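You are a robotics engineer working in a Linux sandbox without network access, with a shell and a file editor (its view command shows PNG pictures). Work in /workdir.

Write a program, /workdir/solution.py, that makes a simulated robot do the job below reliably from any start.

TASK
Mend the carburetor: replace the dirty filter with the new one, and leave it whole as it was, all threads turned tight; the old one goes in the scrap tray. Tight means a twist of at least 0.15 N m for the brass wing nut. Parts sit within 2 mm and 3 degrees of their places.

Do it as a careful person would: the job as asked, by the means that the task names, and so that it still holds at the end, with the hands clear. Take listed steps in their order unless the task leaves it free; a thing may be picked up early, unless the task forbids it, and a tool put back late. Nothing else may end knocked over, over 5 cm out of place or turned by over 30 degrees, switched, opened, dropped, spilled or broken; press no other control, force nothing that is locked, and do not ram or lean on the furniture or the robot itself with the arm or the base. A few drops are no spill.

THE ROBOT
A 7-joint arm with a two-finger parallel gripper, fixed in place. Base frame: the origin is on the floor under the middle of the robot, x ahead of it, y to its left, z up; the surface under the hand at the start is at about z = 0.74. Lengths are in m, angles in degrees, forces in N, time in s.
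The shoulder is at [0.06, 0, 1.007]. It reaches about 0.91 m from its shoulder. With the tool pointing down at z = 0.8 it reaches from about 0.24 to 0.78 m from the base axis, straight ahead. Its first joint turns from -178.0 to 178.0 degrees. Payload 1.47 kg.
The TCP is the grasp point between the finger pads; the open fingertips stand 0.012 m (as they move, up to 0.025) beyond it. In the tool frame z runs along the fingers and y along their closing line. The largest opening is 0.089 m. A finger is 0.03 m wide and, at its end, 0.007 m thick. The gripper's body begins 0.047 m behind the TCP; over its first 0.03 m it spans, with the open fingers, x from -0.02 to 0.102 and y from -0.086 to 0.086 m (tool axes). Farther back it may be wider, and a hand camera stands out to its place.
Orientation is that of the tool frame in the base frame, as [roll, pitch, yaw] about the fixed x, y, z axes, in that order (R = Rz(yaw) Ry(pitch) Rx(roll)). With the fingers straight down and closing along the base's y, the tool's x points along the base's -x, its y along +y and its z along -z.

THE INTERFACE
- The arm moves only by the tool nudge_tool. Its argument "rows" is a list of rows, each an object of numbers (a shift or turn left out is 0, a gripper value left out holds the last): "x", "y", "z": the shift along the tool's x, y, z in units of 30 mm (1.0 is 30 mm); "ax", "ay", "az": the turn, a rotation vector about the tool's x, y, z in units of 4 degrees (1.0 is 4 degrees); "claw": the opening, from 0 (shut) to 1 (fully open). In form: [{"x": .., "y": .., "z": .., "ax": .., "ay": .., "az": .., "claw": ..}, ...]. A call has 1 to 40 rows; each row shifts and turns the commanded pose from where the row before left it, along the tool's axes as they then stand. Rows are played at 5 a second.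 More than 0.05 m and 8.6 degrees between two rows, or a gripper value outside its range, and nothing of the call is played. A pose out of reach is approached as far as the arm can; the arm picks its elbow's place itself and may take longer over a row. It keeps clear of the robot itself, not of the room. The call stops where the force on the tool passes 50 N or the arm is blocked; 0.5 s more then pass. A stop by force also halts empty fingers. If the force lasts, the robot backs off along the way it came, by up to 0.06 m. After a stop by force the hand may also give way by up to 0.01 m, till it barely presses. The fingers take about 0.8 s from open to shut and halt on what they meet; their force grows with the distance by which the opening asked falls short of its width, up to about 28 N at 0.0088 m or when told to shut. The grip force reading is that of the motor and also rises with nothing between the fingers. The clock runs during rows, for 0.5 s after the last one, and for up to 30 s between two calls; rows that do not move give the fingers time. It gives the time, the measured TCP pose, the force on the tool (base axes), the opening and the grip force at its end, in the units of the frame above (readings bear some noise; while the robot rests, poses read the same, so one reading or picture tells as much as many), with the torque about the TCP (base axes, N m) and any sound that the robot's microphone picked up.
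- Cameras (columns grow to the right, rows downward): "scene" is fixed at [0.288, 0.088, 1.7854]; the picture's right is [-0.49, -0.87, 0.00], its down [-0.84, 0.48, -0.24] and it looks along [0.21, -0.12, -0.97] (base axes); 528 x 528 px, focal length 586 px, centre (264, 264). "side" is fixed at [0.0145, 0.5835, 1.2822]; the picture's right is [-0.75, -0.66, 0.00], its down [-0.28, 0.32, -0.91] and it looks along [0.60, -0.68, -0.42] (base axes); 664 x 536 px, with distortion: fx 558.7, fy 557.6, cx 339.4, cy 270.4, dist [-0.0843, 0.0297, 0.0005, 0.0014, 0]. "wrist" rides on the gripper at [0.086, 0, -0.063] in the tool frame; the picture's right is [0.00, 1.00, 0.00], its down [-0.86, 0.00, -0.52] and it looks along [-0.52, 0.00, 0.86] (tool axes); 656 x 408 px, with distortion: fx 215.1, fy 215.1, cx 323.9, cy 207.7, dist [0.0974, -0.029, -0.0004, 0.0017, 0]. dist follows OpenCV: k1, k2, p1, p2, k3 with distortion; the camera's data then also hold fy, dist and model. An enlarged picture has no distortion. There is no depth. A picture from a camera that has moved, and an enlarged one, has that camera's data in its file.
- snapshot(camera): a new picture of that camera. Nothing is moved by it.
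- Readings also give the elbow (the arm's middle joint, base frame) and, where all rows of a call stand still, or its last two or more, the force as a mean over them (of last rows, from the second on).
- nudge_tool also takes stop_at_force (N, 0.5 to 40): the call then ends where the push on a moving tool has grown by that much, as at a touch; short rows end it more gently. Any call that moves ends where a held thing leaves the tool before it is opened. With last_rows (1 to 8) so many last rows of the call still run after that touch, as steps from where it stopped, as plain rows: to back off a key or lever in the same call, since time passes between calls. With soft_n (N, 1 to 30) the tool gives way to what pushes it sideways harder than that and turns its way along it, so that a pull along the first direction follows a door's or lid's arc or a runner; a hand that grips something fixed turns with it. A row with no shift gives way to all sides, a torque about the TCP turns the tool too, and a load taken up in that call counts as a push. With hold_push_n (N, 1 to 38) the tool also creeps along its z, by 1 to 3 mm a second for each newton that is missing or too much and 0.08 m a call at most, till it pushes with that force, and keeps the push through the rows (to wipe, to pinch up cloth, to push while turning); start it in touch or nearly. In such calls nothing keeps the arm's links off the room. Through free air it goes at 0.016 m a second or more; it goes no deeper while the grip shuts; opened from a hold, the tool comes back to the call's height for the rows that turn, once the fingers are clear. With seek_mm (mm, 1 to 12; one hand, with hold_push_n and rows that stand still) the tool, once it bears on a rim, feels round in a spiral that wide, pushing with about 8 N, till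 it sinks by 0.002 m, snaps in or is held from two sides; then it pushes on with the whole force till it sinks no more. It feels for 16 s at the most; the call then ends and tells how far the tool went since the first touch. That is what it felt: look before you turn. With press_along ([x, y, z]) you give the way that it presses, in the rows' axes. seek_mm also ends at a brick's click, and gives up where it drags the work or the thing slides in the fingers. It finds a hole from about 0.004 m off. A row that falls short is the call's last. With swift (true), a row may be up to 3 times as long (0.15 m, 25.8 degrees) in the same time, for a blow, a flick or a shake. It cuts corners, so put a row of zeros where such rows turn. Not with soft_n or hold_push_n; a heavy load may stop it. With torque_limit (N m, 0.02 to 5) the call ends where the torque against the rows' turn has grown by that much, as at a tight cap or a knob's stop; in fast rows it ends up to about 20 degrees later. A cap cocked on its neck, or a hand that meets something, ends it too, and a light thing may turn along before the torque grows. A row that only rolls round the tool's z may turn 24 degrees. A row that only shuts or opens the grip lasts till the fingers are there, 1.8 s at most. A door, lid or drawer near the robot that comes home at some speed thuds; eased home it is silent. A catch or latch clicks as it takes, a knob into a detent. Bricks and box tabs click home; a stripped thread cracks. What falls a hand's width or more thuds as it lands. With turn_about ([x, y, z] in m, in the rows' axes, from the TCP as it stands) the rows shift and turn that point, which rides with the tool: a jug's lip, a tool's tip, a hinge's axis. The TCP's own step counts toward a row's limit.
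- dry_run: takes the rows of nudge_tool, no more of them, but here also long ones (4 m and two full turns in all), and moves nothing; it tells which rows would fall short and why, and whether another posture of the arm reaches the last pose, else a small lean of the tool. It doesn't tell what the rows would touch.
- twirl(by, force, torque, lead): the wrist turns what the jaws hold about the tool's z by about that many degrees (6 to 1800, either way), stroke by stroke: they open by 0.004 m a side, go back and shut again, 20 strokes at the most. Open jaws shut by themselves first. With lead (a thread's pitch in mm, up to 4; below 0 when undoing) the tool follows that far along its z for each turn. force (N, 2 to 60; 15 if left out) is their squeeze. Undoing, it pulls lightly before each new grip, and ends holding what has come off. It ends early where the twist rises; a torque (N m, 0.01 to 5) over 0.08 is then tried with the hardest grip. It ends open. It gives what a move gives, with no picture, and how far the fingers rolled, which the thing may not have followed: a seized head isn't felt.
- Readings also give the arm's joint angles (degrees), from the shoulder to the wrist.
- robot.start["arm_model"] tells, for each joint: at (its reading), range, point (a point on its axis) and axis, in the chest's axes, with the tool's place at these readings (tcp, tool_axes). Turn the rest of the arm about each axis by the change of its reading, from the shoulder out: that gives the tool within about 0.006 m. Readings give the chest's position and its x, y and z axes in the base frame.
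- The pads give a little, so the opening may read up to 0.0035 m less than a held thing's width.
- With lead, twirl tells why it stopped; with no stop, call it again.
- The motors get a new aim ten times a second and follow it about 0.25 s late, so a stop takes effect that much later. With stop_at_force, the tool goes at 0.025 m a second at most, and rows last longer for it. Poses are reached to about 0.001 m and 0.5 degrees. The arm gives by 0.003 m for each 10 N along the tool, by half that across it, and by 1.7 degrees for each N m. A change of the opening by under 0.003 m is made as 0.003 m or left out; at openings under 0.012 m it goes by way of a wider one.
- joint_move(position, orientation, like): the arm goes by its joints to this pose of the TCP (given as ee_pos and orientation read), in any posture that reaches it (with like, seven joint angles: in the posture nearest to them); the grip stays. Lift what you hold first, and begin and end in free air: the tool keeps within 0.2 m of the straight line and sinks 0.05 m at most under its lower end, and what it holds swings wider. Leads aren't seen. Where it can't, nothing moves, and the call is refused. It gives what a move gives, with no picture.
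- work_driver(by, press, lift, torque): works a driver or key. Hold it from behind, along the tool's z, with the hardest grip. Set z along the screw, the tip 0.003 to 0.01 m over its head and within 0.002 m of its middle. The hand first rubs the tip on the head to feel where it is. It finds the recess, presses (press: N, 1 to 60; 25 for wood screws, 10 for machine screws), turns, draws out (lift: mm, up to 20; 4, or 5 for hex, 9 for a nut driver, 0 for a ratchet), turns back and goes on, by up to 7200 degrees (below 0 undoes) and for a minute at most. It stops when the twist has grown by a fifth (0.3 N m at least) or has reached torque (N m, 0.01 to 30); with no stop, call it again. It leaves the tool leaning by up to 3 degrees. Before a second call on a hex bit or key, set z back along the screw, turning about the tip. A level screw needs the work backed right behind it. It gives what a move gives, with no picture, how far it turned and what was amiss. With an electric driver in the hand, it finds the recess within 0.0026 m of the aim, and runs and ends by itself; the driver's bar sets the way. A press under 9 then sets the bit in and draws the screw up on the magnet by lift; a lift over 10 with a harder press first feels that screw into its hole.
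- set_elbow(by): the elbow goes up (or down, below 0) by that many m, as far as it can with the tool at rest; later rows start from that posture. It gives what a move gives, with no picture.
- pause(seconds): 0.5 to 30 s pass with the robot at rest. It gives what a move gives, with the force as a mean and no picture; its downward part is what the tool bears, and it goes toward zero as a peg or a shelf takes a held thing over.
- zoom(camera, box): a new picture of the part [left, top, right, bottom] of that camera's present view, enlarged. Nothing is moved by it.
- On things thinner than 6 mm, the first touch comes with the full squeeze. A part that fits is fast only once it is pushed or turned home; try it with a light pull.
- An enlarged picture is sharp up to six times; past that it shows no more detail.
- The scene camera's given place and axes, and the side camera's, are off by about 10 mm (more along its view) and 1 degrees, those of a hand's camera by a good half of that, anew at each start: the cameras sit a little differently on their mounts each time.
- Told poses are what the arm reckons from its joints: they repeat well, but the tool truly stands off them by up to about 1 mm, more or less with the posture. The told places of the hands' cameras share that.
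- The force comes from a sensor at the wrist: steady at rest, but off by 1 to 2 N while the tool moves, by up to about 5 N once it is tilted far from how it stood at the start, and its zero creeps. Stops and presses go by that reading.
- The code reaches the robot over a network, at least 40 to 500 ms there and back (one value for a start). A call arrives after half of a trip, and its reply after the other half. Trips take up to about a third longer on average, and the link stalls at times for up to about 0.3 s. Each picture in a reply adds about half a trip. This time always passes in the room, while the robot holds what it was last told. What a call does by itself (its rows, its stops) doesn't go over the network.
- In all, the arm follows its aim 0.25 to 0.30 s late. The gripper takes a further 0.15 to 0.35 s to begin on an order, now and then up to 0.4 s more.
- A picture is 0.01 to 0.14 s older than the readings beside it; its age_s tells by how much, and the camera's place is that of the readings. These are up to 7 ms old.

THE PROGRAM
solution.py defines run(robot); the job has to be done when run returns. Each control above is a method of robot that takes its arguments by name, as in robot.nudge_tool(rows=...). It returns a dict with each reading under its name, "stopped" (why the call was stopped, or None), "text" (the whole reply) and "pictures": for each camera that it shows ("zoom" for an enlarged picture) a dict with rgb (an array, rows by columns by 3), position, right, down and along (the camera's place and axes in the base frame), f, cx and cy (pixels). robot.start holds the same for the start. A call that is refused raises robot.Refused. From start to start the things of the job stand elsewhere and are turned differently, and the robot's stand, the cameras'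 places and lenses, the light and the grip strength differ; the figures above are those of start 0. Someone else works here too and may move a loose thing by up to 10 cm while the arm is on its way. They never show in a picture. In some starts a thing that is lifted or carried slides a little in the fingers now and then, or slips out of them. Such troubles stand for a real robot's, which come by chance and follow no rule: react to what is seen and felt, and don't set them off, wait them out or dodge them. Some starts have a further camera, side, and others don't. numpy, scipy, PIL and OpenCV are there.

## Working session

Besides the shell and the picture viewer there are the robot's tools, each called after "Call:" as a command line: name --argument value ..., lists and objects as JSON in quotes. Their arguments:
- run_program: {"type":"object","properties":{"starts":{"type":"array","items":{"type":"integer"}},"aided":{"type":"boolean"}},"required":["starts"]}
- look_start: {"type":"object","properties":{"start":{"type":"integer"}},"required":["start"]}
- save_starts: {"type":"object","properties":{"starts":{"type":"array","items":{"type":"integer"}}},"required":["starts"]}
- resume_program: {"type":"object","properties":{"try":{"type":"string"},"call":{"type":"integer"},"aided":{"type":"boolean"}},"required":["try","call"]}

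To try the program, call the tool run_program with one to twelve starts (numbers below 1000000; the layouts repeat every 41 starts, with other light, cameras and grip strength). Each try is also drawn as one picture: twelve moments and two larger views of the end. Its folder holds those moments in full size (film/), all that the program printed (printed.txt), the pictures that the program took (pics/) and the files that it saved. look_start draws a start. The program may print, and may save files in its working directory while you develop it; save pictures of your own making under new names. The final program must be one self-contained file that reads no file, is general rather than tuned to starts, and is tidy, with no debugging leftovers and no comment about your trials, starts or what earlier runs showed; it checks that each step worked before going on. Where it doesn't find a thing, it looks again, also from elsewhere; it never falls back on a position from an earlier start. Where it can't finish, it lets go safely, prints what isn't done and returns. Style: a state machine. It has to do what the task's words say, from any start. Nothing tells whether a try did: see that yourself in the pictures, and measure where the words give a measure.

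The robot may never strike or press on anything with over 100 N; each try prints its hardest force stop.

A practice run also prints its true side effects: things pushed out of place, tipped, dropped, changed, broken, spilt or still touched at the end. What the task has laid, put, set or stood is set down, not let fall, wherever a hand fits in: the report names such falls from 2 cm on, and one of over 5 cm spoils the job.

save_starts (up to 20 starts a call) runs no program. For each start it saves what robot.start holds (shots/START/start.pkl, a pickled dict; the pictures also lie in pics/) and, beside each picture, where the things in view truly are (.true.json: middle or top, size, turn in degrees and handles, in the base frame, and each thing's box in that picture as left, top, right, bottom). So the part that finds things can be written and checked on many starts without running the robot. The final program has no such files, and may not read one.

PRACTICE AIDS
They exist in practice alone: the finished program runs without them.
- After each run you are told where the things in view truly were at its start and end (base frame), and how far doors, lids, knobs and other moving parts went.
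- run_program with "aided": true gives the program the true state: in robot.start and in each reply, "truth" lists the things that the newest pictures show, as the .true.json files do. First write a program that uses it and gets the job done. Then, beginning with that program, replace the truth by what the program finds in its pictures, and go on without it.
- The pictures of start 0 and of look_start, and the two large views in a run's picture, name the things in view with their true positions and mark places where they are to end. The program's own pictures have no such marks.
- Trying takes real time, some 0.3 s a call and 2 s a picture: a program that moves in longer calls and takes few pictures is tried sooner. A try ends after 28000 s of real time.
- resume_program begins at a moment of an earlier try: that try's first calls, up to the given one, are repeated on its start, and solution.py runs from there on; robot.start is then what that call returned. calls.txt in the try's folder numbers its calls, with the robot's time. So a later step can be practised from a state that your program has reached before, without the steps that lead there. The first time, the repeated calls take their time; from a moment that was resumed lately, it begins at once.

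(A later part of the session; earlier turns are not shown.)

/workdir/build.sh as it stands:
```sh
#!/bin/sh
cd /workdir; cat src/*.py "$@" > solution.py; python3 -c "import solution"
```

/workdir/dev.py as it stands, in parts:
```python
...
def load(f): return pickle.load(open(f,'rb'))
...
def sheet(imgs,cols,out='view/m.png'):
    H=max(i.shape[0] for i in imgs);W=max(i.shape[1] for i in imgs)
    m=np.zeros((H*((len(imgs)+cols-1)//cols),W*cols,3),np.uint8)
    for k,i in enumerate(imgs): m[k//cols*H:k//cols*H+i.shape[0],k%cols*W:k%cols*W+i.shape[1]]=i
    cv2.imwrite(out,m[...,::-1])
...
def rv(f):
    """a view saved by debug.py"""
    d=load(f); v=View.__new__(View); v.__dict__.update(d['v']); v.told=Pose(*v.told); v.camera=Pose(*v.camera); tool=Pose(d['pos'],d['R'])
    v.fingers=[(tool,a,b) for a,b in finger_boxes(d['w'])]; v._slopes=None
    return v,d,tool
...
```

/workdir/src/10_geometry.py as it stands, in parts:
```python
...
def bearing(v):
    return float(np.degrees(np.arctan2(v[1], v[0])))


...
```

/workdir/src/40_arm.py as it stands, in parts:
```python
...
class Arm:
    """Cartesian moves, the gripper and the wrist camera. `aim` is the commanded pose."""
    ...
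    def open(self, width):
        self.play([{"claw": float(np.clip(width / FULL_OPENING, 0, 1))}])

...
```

```bash
cd /workdir && cat runs/016_start0/log.txt | sed -n '/START_NUT/,$p' | cut -c1-1000 | head -60; grep -A3 -m1 "park$" runs/016_start0/log.txt | head; grep " lower" runs/016_start0/log.txt | head -3
```

```text
269  429 START_NUT
269  429  pick wing nut
273  435   search wing nut 20 0.0015 sup 0.62 [409.   0. 739.] tilt 0.4 yaw -132 | err [-1.  -0.1 -1.5] ttilt 0 (0.2s)
281  446   search wing nut 25 0.006 sup 0.64 [408.9   0.4 739.3] tilt 0.6 yaw -133 | err [-0.2 -0.6 -1.2] ttilt 0 (0.4s)
281  446  measure_grip [-0.1 -0.1 26.8] lean 0.0 w 12.7
284  452    heard thud
284  452    stop 4: the held thing left the tool; th [445.9   5.6 956.6] F [-0.1, -0.1, 0.1] T 0.01
284  452 !! SETBACK stopped in row 4: the held thing left the tool; the commanded pose is now the measured one
284  452  recover
288  458 START_NUT
288  458  pick wing nut
291  460  hunt wing nut 
296  468   search wing nut 20 0.0015 sup 0.66 [426.8   5.3 738. ] tilt 1.1 yaw -132 | err [-1.1  1.2 -2.5] ttilt 0 (0.2s)
302  477   search wing nut 20 0.0015 sup 0.66 [427.    4.9 738.3] tilt 1.2 yaw -132 | err [-0.9  0.8 -2.2] ttilt 0 (0.2s)
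318  505    stop 11: the force on the tool passed it [ 265.4 -554.5  974.3] F [1.2, 4.3, 2.9] T -0.09
318  505 !! SETBACK stopped in row 11: the force on the tool passed its limit at 90 N (the readings are from after the stop); the commanded pose is now the measured one
318  505  recover
322  510 START_NUT
322  510  hunt wing nut 
323  515   SHORT aim [ 548.6   18.9 1061.2] head 2 lean 31 at [ 546.9   19.8 1072.1] head 2 t: 515.3
ee_pos: [0.5469, 0.0198, 1.0721]
orientation: [-178.9, -31.7, 1.5]
contact_force: [0.2, -0.2, 0.1]
wrist_torque: [0.03, 0.04, 0.01]
width: 0.0467
finger_force: 0.0
joint angles: [-16.8, -21.4, 17.2, 132.4, 12.6, 36.8, -8.9]
elbow: [0.0071, 0.032, 1.2979]
joints allow a turn about the tool's z of: [220.0, -220.0]
chest position: [-0.0001, -0.0, 1.0068]
chest axes: [[1.0, 0.0, 0.0], [0.0, 1.0, 0.0], [0.0, 0.0, 1.0]]
stops so far: 1, the hardest at 90 N
323  515 !! SETBACK the arm fell short of its aim
323  515  recover
327  521 START_NUT
327  521  hunt wing nut 
332  527   search wing nut 20 0.0015 sup 0.65 [427.2   4.7 738.5] tilt 0.3 yaw -132 | err [-0.8  0.6 -2. ] ttilt 0 (0.2s)
340  540   search wing nut 20 0.0015 sup 0.52 [427.9   4.2 740. ] tilt 0.6 yaw 48 | err [-0.1  0.3 -0.5] ttilt 0 (0.2s)
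340  540  pick wing nut
345  551   search wing nut 20 0.0015 sup 0.61 [427.9   4.1 740. ] tilt 0.3 yaw 48 | err [-0.1  0.2 -0.5] ttilt 0 (0.2s)
353  562   search wing nut 25 0.006 sup 0.65 [428.3   4.1 739.6] tilt 0.6 yaw 48 | err [-0.7  0.1 -0.9] ttilt 0 (0.4s)
353  562  measure_grip [-0.2  0.4 26.9] lean 0.0 w 12.7
361  578   search wing nut 25 0.006 sup 0.58 [540.2  17.5 894.2] tilt 0.7 yaw -38 | err [ 0.2 -0.4 -1.3] ttilt 0 (0.4s)
361  578  measure_grip [-0.1  0.4 27.1] lean 0.0 w 12.7
366  586    stop 16: the force on the tool changed b [538.8  17.9 909.6] F [-0.2, -0.2, 1.0] T 0.0
366  586  lower [539.7  18.  882.9] head 142 slack 0 -> -0.4 mm F [-0.2 -0.2  1. ]
374  592   search wing nut 25 0.006 sup 0.35 [590.5  19.7 912.6] tilt 3.6 yaw -46 | err [ 0.1 -0.6 -0.9] ttilt 0 (0.4s)
374  592  measure_grip [ 0.1  0.8 26.4] lean 3.4 w 12.7
379  599    stop 12: the force on the tool changed b [590.8  20.2 928.1] F [0.9, -0.2, 0.5] T -0.01
379  599  lower [589.7  19.9 902.4] head 142 slack 0 -> -0.8 mm F [ 0.9 -0.2  0.5]
384  612    stop 4: the force on the tool changed by [588.9  20.2 927.4] F [0.7, -2.6, 1.6] T -0.03
388  617 TIGHTEN
389  617   search wing nut 20 0.0015 sup 0.62 [590.3  20.2 901.1] tilt 0.4 yaw -118 | err [ 0.3  0.1 -0.4] ttilt 0 (0.2s)
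470  790    stop 4: the torque grew by the amount as [589.5  18.8 923.7] F [0.9, -1.5, 0.3] T -0.05
481  800   search wing nut 20 0.0015 sup 0.56 [589.5  19.3 896.8] tilt 0.8 yaw -92 | err [-0.6 -0.7  0.3] ttilt 0 (0.2s)
481  800 INSPECT
484  806  find_tray True (array([ 589.7, -240.1,  739.9]), 0)
485  806   search dirty filter 3 0.02 sup 0.46 [ 589.1 -237.7  788. ] tilt 0.5 yaw -45 | err [-1.   0.4 -0.5] ttilt 0 (0.1s)
487  811 seat [589.7  19.9 882.9] mount [ 3.2 -0.3  8.6] twist 0.31
131  235  park
136  241   search wing nut 25 0.006 sup 0.53 [408.5  -1.2 797.9] tilt 0.9 yaw 47 | err [-0.4 -1.1 -1.6] ttilt 0 (0.4s)
136  241  measure_grip [ 0.4 -0.2 26.9] lean 0.0 w 12.7
142  252    stop 15: the force on the tool changed b [409.7   0.1 766.6] F [-0.1, -0.4, 0.4] T 0.0
142  252  lower [409.7  -0.1 739.9] head 60 slack 0 -> -0.2 mm F [-0.1 -0.4  0.4]
172  296  lower [309.7 159.9 739.9] head 30 slack 0 -> -0.1 mm F [ 0.  -0.5 -1.5]
200  338  lower [ 589.7 -236.1  743.9] head 315 slack 0 -> -1.4 mm F [-0.1 -0.1  0.5]
```

View /workdir/runs/016_start0/film.png

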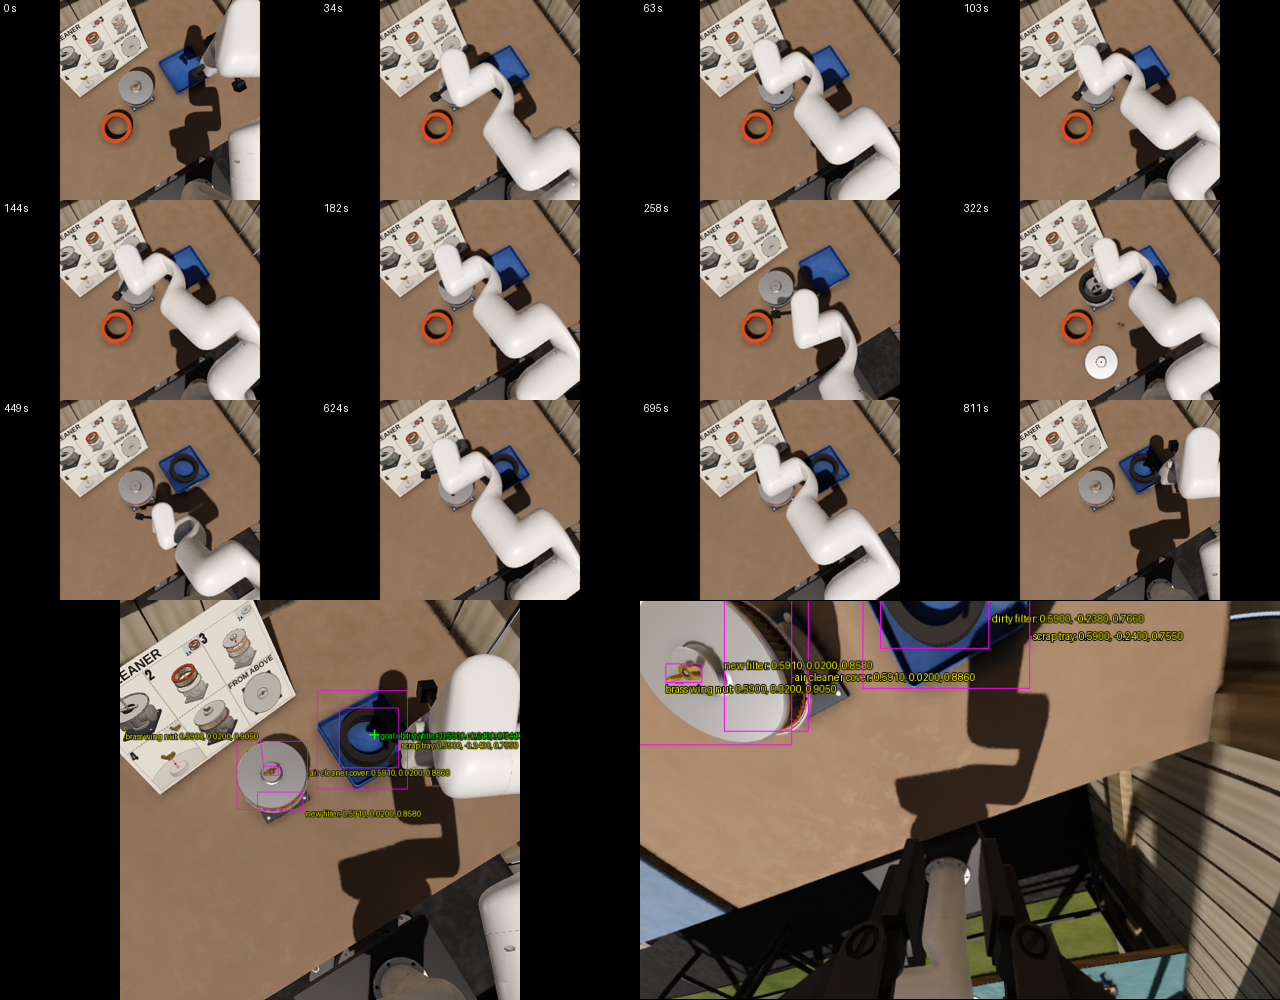

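```bash
cd /workdir && cat > t10.py <<'EOF'
from dev import *
ims=[]
for f in sorted(glob.glob('runs/016_start0/v*.pkl')):
    n=int(f[-7:-4])
    if n in (30,296) or 303<n<322:
        v,d,tool=rv(f); print(n,tool.p,v.size); ims.append(cv2.resize(v.rgb,(656,410)))
sheet(ims,2)
d=load('shots/0/start.pkl')
for j in d['arm_model']['joints']: print(j)
EOF
python3 t10.py; cat > solution.py <<'EOF'
def run(robot):
    print(robot.start['text'][:900])
EOF
```

```text
30 [0.41 0.01 1.2 ] [656 408]
296 [0.43 0.   0.82] [656 412]
306 [ 0.18 -0.31  0.82] [656 412]
309 [ 0.52 -0.21  1.06] [656 412]
311 [0.67 0.02 1.06] [656 412]
313 [0.5  0.25 1.06] [656 412]
315 [0.52 0.06 1.08] [656 412]
317 [ 0.39 -0.36  1.06] [656 412]Traceback (most recent call last):
  File "/workdir/t10.py", line 9, in <module>
    for j in d['arm_model']['joints']: print(j)
             ~~~~~~~~~~~~~~^^^^^^^^^^
KeyError: 'joints'
```

View /workdir/view/m.png

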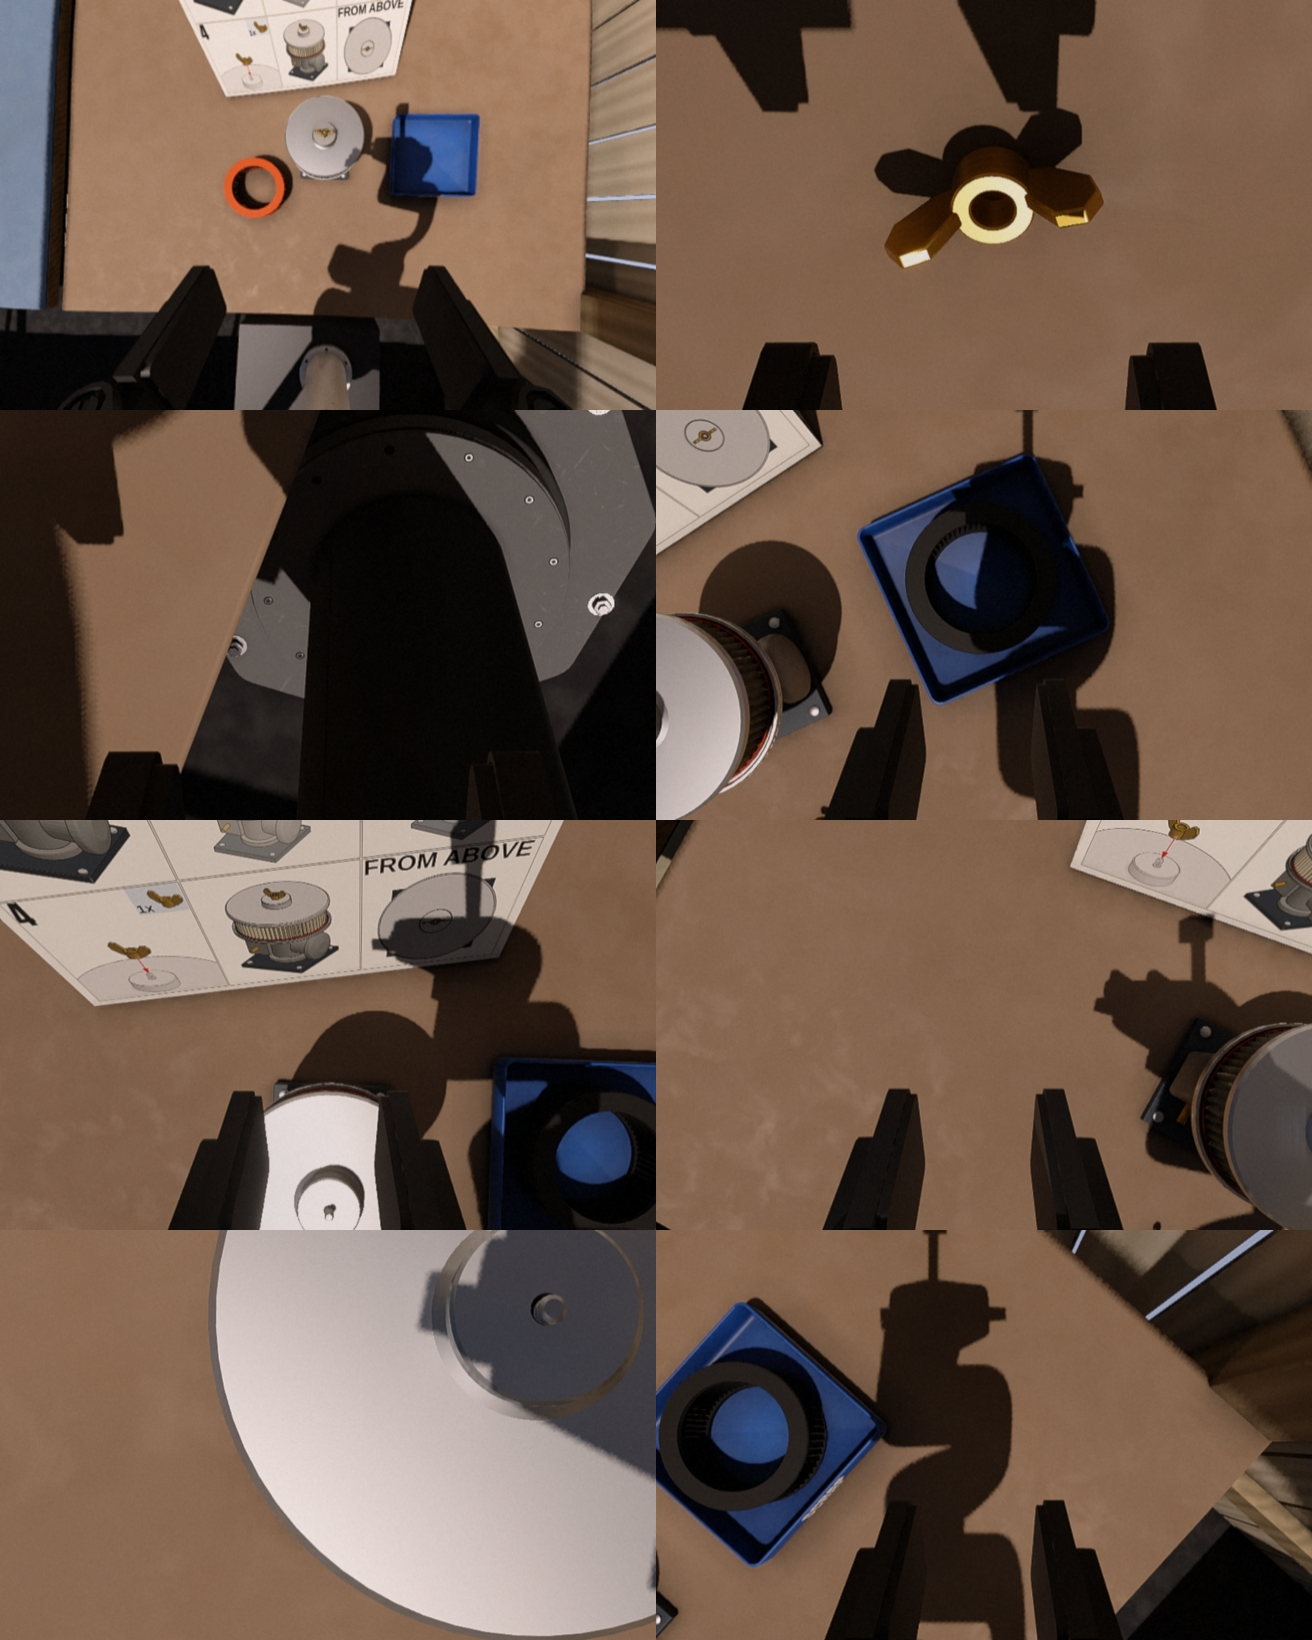

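Call:
resume_program --try "runs/015_start0" --call 160

```text
start 0: the program ran to its end; ended at 277 s after 0 calls; force stops 0; side effects: air cover is still touched; picture: runs/017_start0/film.png
truly, at the start (base frame, m): new filter middle [0.499, 0.182, 0.762], turned 104.0 degrees; air cleaner cover middle [0.59, 0.02, 0.886], turned -90.0 degrees; brass wing nut middle [0.59, 0.02, 0.905], turned -90.0 degrees; dirty filter middle [0.59, 0.02, 0.858], turned -90.0 degrees; scrap tray top [0.59, -0.24, 0.744], turned -90.0 degrees; scrap tray middle [0.59, -0.24, 0.755], turned -90.0 degrees
truly, at the end (base frame, m): new filter middle [0.499, 0.182, 0.762], turned 104.0 degrees; air cleaner cover middle [0.311, 0.16, 0.83], turned -60.0 degrees; brass wing nut middle [0.41, -0.001, 0.749], turned -134.0 degrees; dirty filter middle [0.59, 0.02, 0.858], turned -90.0 degrees; scrap tray top [0.59, -0.24, 0.744], turned -90.0 degrees
t: 277.4
ee_pos: [0.3104, 0.1594, 0.8532]
orientation: [179.9, -0.3, 29.7]
contact_force: [-0.1, -0.7, -1.8]
wrist_torque: [0.11, -0.01, 0.0]
width: 0.042
finger_force: 27.8
joint angles: [-58.5, -114.5, 66.1, 152.2, 81.2, 122.4, -57.7]
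elbow: [-0.0431, 0.2601, 0.905]
out of reach, approached as far as the arm can: row 7 (row 7: the arm would meet the robot's body; short by 0.019 m and 0.0 degrees)
joints allow a turn about the tool's z of: [230.0, 0.0]
chest position: [-0.0001, -0.0, 1.0068]
chest axes: [[1.0, 0.0, 0.0], [0.0, 1.0, 0.0], [0.0, 0.0, 1.0]]
```

```bash
cd /workdir && python3 - <<'EOF'
import pickle
d=pickle.load(open('shots/0/start.pkl','rb')); print(d.keys()); print(d['arm_model'])
EOF
cat > solution.py <<'EOF'
def run(robot):
    print(robot.start['joint angles'] if 'joint angles' in robot.start else robot.start.keys())
    for by in (0.3,0.3):
        r=robot.set_elbow(by=by); print(r['text'][:600])
    r=robot.nudge_tool(rows=[{'z':-1}]*3)
    r=robot.set_elbow(by=0.3); print(r['text'][:600])
EOF
```

```text
dict_keys(['stopped', 'text', 't', 'ee_pos', 'orientation', 'contact_force', 'wrist_torque', 'width', 'finger_force', 'joint angles', 'elbow', 'chest position', 'chest axes', 'pictures', 'arm_model'])
{'at': [-54.17, -9.1, 24.41, 93.72, 3.7, 94.61, 150.31], 'range': [[-175.0, 175.0], [-116.0, 118.0], [-175.0, 175.0], [-3.0, 181.0], [-175.0, 175.0], [-95.0, 178.0], [-175.0, 175.0]], 'point': [[0.06, 0.0, 0.0], [0.06, 0.0, 0.0], [0.0329, 0.0376, 0.2893], [0.0781, 0.012, 0.2969], [0.3717, -0.1499, 0.4012], [0.3717, -0.1499, 0.4012], [0.4376, -0.1877, 0.3042]], 'axis': [[0.0, 0.0, 1.0], [0.8108, 0.5853, 0.0], [-0.0926, 0.1282, 0.9874], [0.4995, 0.8638, -0.0654], [0.8655, -0.4945, 0.0796], [0.4961, 0.8682, -0.001], [-0.0011, -0.0005, -1.0]], 'slides': [False, False, False, False, False, False, False], 'tcp': [0.4374, -0.1877, 0.1544], 'tool_axes': [[-1.0, 0.001, 0.0011], [0.001, 1.0, -0.0005], [-0.0011, -0.0005, -1.0]]}
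```

Call:
resume_program --try "runs/015_start0" --call 160

```text
start 0: the program ran to its end; ended at 282 s after 4 calls; force stops 0; side effects: air cover is still touched; picture: runs/018_start0/film.png
truly, at the start (base frame, m): new filter middle [0.499, 0.182, 0.762], turned 104.0 degrees; air cleaner cover middle [0.59, 0.02, 0.886], turned -90.0 degrees; brass wing nut middle [0.59, 0.02, 0.905], turned -90.0 degrees; dirty filter middle [0.59, 0.02, 0.858], turned -90.0 degrees; scrap tray top [0.59, -0.24, 0.744], turned -90.0 degrees; scrap tray middle [0.59, -0.24, 0.755], turned -90.0 degrees
truly, at the end (base frame, m): new filter middle [0.499, 0.182, 0.762], turned 104.0 degrees; air cleaner cover middle [0.31, 0.16, 0.92], turned -60.0 degrees; brass wing nut middle [0.41, -0.001, 0.749], turned -134.0 degrees; dirty filter middle [0.59, 0.02, 0.858], turned -90.0 degrees; scrap tray top [0.59, -0.24, 0.744], turned -90.0 degrees
[-58.5, -114.5, 66.1, 152.2, 81.2, 122.4, -57.7]
t: 278.4
ee_pos: [0.3103, 0.1592, 0.8524]
orientation: [179.9, -0.2, 29.7]
contact_force: [-0.2, -0.6, -1.6]
wrist_torque: [0.09, -0.04, 0.0]
width: 0.042
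finger_force: 27.3
joint angles: [-58.4, -114.5, 66.3, 152.2, 81.3, 122.3, -57.7]
elbow: [-0.0431, 0.2601, 0.905]
out of reach, approached as far as the arm can: row 1
chest position: [-0.0001, -0.0, 1.0068]
chest axes: [[1.0, 0.0, 0.0], [0.0, 1.0, 0.0], [0.0, 0.0, 1.0]]
t: 279.3
ee_pos: [0.3103, 0.1593, 0.8524]
orientation: [179.9, -0.2, 29.7]
contact_force: [-0.2, -0.7, -1.6]
wrist_torque: [0.11, -0.03, 0.0]
width: 0.042
finger_force: 27.6
joint angles: [-58.4, -114.5, 66.3, 152.2, 81.3, 122.3, -57.7]
elbow: [-0.0431, 0.2601, 0.905]
out of reach, approached as far as the arm can: row 1
chest position: [-0.0001, -0.0, 1.0068]
chest axes: [[1.0, 0.0, 0.0], [0.0, 1.0, 0.0], [0.0, 0.0, 1.0]]
t: 281.6
ee_pos: [0.3102, 0.159, 0.9428]
orientation: [179.9, -0.2, 29.7]
contact_force: [-0.2, -0.4, -1.9]
wrist_torque: [0.06, -0.03, 0.0]
width: 0.042
finger_force: 28.7
joint angles: [-61.6, -96.9, 53.0, 143.6, 62.8, 116.6, -59.2]
elbow: [-0.0431, 0.279, 1.0031]
out of reach, approached as far as the arm can: row 1
chest position: [-0.0001, -0.0, 1.0068]
chest axes: [[1.0, 0.0, 0.0], [0.0, 1.0, 0.0], [0.0, 0.0, 1.0]]
```

```bash
cd /workdir && cat >> debug.py <<'EOF'
_JL=open('joints.txt','w')
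_note=Arm.note
def _n2(self,r):
    _note(self,r); print(_T['calls'],np.array(r['ee_pos'])*1000,'head %.0f'%bearing(self.pose.R[:,0]),np.array(r['joint angles']),np.array(r['elbow'])*1000,file=_JL,flush=True)
Arm.note=_n2
EOF
./build.sh debug.py
```

```text
(no output)
```

Call:
run_program --starts '[2]' --aided true

```text
start 2: the program ran to its end; ended at 704 s after 415 calls; force stops 0; side effects: none; picture: runs/019_start2/film.png
truly, at the start (base frame, m): new filter middle [0.583, 0.233, 0.762], turned 81.0 degrees; air cleaner cover middle [0.59, 0.07, 0.886], turned -90.0 degrees; brass wing nut middle [0.59, 0.07, 0.905], turned -90.0 degrees; dirty filter middle [0.59, 0.07, 0.858], turned -90.0 degrees; scrap tray top [0.59, -0.19, 0.744], turned -90.0 degrees
truly, at the end (base frame, m): new filter middle [0.591, 0.07, 0.858], turned 65.0 degrees; air cleaner cover middle [0.591, 0.07, 0.886], turned -90.0 degrees; brass wing nut middle [0.59, 0.07, 0.905], turned -73.0 degrees; dirty filter middle [0.592, -0.187, 0.766], turned -151.0 degrees; scrap tray top [0.59, -0.19, 0.744], turned -90.0 degrees; scrap tray middle [0.59, -0.19, 0.755], turned -90.0 degrees
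Done: the new filter is in and the wing nut is tight (0.27 N m).
```

```bash
cd /workdir && awk 'NR<=48 || NR%9==0' runs/019_start2/joints.txt | cut -c1-130 | awk 'NR>22 || NR%3==0'
```

```text
4 [ 450.5   -0.4 1149.8] head 0 [  1.5 -14.7  -1.3 102.   -0.4  92.8   0.3] [  37.    -1.9 1304.1]
9 [555.1 105.9 997.7] head 7 [  6.9   6.    5.5 104.8  -0.7  69.3   5.1] [ 140.9   15.1 1292.9]
15 [590.3  70.2 957.2] head -82 [  8.2  12.8  -0.7 102.6   0.1  64.5  89.9] [ 175.2   16.1 1280.8]
21 [590.2  70.4 998.1] head 142 [  -9.8   11.7   19.2   98.2   -4.    70.3 -132.1] [ 168.9   -1.  1283.9]
25 [540.3  63.2 923.4] head 98 [ -8.3   5.4  16.1 118.2  -1.6  56.3 -88.9] [ 139.    3. 1294.]
28 [ 408.    44.8 1200.6] head 7 [-17.8 -47.6  13.3 127.4  18.1  68.7 -15.3] [-108.9   67.  1242.1]
33 [589.2  69.2 976. ] head 7 [-19.5  13.2  29.7 101.1  -6.9  67.2   5. ] [ 173.9  -13.1 1281.9]
35 [589.5  69.3 957.9] head -90 [ -9.   13.5  18.2 102.4  -4.5  65.2 100.7] [ 178.2   -2.  1279.8]
36 [589.5  69.2 957.9] head -91 [ -9.   12.9  18.1 103.2  -4.5  64.1 101.2] [ 175.2   -1.8 1281. ]
37 [589.5  69.  956.9] head -90 [ -9.   13.5  18.1 102.4  -4.5  65.  100.7] [ 177.8   -2.  1279.9]
38 [589.4  69.3 921.9] head -90 [-11.7  15.7  21.  105.9  -6.3  59.9 102. ] [ 188.    -7.1 1275.9]
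39 [589.2  68.7 921.9] head -90 [-11.7  15.3  21.  106.3  -6.3  59.4 102.1] [ 186.    -6.7 1277.2]
40 [589.8  69.4 922.3] head -90 [-11.7  15.5  21.  106.1  -6.3  59.6 102.2] [ 186.9   -7.2 1276. ]
41 [589.9  69.4 922.7] head -90 [-11.6  15.5  21.  106.   -6.3  59.6 102.1] [ 186.9   -7.2 1276. ]
42 [590.1  69.1 922.7] head -61 [-14.1  15.8  23.7 106.   -7.3  59.7  73.3] [ 187.1  -10.  1276. ]
43 [589.8  69.6 922.8] head 118 [-36.6  21.   49.6 105.8 -17.7  61.3 -98.1] [ 194.   -49.  1268.1]
44 [589.6  69.1 922.4] head 117 [-36.   20.9  49.2 105.7 -18.3  61.5 -97.1] [ 194.   -48.1 1268.1]
45 [589.9  69.2 922.8] head -63 [-14.4  15.7  24.1 106.1  -7.4  59.6  75.2] [ 186.9  -10.9 1276. ]
46 [590.   69.4 923. ] head -63 [-14.4  15.7  24.1 106.2  -7.4  59.5  75.3] [ 186.9  -10.  1275.8]
47 [589.9  69.5 923.5] head 117 [-34.9  20.4  47.6 105.7 -16.8  61.2 -98.3] [ 193.1  -45.9 1269. ]
48 [589.4  68.8 922.5] head 117 [-35.   20.4  47.6 105.9 -16.8  61.1 -98.4] [ 193.1  -45.9 1269. ]
49 [589.9  68.8 923.2] head -63 [-12.   15.3  21.2 106.3  -6.2  59.4  74.4] [ 185.9   -7.  1277.1]
50 [590.   68.9 923. ] head -62 [-12.   15.4  21.2 106.2  -6.2  59.5  74.3] [ 185.9   -7.  1277.1]
51 [588.9  69.7 923. ] head -62 [-11.9  15.3  21.3 106.3  -6.2  59.5  74.3] [ 185.9   -7.  1277.1]
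52 [589.9  68.7 922.3] head -62 [-11.7  15.7  21.2 105.7  -6.7  60.2  74.6] [ 187.9   -7.1 1275.9]
53 [590.4  68.9 922.9] head -62 [-11.7  15.7  21.2 105.6  -6.6  60.1  74.6] [ 187.9   -7.1 1275.9]
54 [589.6  69.7 923.6] head 118 [-34.7  20.1  47.5 106.  -17.   61.  -98.5] [ 192.1  -44.1 1270.1]
55 [589.3  69.1 922.9] head 118 [-34.5  20.2  47.3 105.8 -17.2  61.3 -98.2] [ 192.9  -44.9 1270. ]
56 [589.3  69.5 924. ] head -63 [-11.8  15.4  21.3 106.   -6.7  59.9  74.9] [ 185.9   -6.9 1277.1]
57 [589.1  69.2 923.5] head -63 [-11.9  15.4  21.4 106.   -6.7  59.9  74.7] [ 185.9   -6.9 1277.1]
58 [590.1  68.4 923.6] head -62 [-12.1  15.2  21.4 106.3  -6.3  59.3  74.2] [ 185.1   -6.9 1276.8]
59 [589.2  69.2 923.6] head -62 [-12.1  15.1  21.4 106.5  -6.3  59.3  74.3] [ 185.1   -6.9 1276.8]
60 [589.8  69.6 923.7] head -63 [-11.9  15.3  21.4 106.2  -6.5  59.6  74.6] [ 186.    -7.1 1276.9]
66 [589.9  69.5 924.6] head -63 [-12.8  15.5  22.4 105.9  -6.8  59.9  74.7] [ 186.    -8.1 1276. ]
75 [589.9  69.5 925.7] head 117 [-33.9  19.9  46.5 105.4 -16.2  61.5 -98.7] [ 191.9  -43.1 1269.8]
84 [590.   69.2 925.8] head 118 [-33.   19.7  45.5 105.4 -15.8  61.5 -99.3] [ 192.  -41. 1271.]
93 [590.1  69.3 926.9] head 118 [ -32.1   18.9   44.3  105.7  -15.2   61.1 -100.1] [ 189.9  -37.9 1272. ]
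102 [590.1  69.1 926.2] head 118 [ -31.5   18.8   43.6  105.7  -14.8   61.  -100.3] [ 190.2  -37.  1271.9]
111 [590.   69.2 927.8] head 118 [ -30.8   18.5   42.6  105.5  -14.    61.2 -100.7] [ 190.1  -36.  1273. ]
120 [590.1  69.3 927.3] head 118 [ -29.9   18.3   41.7  105.6  -13.8   61.  -100.5] [ 189.9  -33.9 1272.9]
130 [409.1  48.5 826. ] head 60 [-35.8 -10.7  45.  151.6  12.8  36.6 -61.9] [  67.2   41.  1302.1]
140 [410.   49.1 766.7] head 60 [-38.2   4.7  44.7 153.1  -8.2  23.6 -46.3] [ 131.1   -8.9 1296.1]
152 [589.4  68.4 968.2] head -0 [-42.6  21.4  58.1 100.3 -19.2  69.6  21. ] [ 188.1  -57.  1269.9]
162 [410.1 229.3 832.4] head 30 [-70.9 -11.6 104.3 137.9  17.5  40.3  -9.9] [  85.    84.1 1290.9]
174 [ 548.3   64.2 1181.6] head 8 [-42.1 -26.2  38.1 112.4  24.4  58.7 -17.4] [  13.1   85.9 1288. ]
185 [573.9 127.4 938.3] head 15 [-34.3  20.3  54.4 105.5 -18.4  63.5  11.8] [ 192.   -37.8 1271.1]
196 [ 633.5 -144.8  834.5] head -45 [-41.   36.3  33.1  95.2 -23.4  55.8  45.7] [ 236.1 -116.1 1217. ]
206 [ 633.7 -144.8  853.1] head -45 [-40.6  34.3  32.5  94.7 -21.   57.4  44. ] [ 231. -110. 1224.]
218 [550.6 284.5 844.6] head 30 [-11.6  37.2  50.2 101.2 -33.4  57.6  21.7] [ 268.    -2.1 1220. ]
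228 [573.6 127.3 896.1] head 15 [-33.2  23.8  52.9 108.9 -22.2  58.1  14. ] [ 206.   -45.9 1262. ]
238 [574.5 127.2 879.5] head 15 [-31.7  25.3  51.2 109.6 -23.8  56.3  15.5] [ 212.9  -47.  1258. ]
250 [409.7 229.7 834.1] head 30 [-38.3   8.7  71.5 137.8 -12.9  40.3  12.7] [ 139.     1.1 1293.9]
260 [589.5  69.1 964.4] head -0 [-40.2  19.8  54.6 101.4 -17.1  67.9  19.4] [ 185.  -50. 1272.]
270 [589.9  69.3 935.1] head 0 [-39.6  21.9  53.7 104.1 -19.4  64.   20.9] [ 192.9  -55.2 1266.9]
281 [409.2  49.6 774.7] head 47 [-50.9   3.1  57.9 153.1  -6.9  25.3 -33.4] [ 122.    -5.8 1298. ]
291 [540.   62.5 922.1] head 148 [ -33.1    7.4   41.8  117.9   -5.6   56.9 -136. ] [ 143.1  -11.9 1293.1]
301 [591.   69.1 939.3] head 148 [ -28.5   17.3   40.   104.3  -11.9   62.6 -131.9] [ 186.   -29.8 1275.1]
311 [590.1  70.  927.7] head -103 [  0.8  14.3   7.4 105.8  -2.1  59.9 111.5] [ 182.7    8.1 1277.9]
321 [589.6  70.  961.9] head 78 [-11.8  13.1  21.3 102.5  -5.   65.1 -67.2] [ 175.8   -4.8 1281. ]
330 [590.   69.1 927.2] head 78 [-12.5  15.3  22.  105.7  -6.6  60.3 -65.5] [ 185.1   -8.  1277. ]
339 [589.3  68.8 926.2] head -103 [  5.1  13.9   2.4 106.5  -0.4  59.2 110.3] [ 181.1   12.9 1279. ]
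348 [590.2  69.6 925.8] head 77 [-12.   15.3  21.4 105.9  -6.4  59.9 -65.2] [ 185.9   -7.  1277.1]
357 [590.1  68.5 925.4] head 77 [ -9.7  15.   18.7 106.   -5.4  59.8 -66.3] [ 185.1   -4.  1276.9]
366 [590.2  70.1 924.2] head -103 [  7.5  14.3   0.1 106.3   0.   59.2 110.5] [ 182.2   16.  1278.1]
375 [590.   69.6 923.3] head -102 [  9.2  14.4  -2.  106.3   0.7  59.2 109.2] [ 182.1   17.9 1278.1]
384 [589.7  69.2 923.5] head 77 [ -8.2  15.   17.1 106.2  -5.1  59.5 -66.4] [ 185.1   -2.  1277.1]
393 [589.5  69.4 921.9] head 78 [ -9.9  15.2  19.1 106.3  -5.7  59.4 -66.1] [ 186.1   -4.9 1277.2]
402 [590.1  69.8 921.6] head -85 [  6.6  14.4   0.9 106.6  -0.2  58.8  92.3] [ 183.    15.2 1278. ]
414 [ 588.9 -187.   954.7] head -20 [-15.4  17.9  -4.8  96.1   1.6  65.9  -1. ] [ 194.2  -41.  1269.9]
```

```bash
cd /workdir && ls shots | tr '\n' ' '; cat > t10.py <<'EOF'
from dev import *
ims=[]
for s in range(0,30):
    try: d=load('shots/%d/start.pkl'%s)
    except Exception: continue
    im=cv2.resize(d['pictures']['scene']['rgb'],(250,250),interpolation=cv2.INTER_AREA); cv2.putText(im,str(s),(5,20),0,0.7,(255,255,0),2); ims.append(im)
sheet(ims,6)
EOF
python3 t10.py
```

```text
0 1 10 11 12 13 14 15 16 17 18 19 2 20 21 22 23 24 25 26 27 28 29 3 4 5 6 7 8 9 
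```

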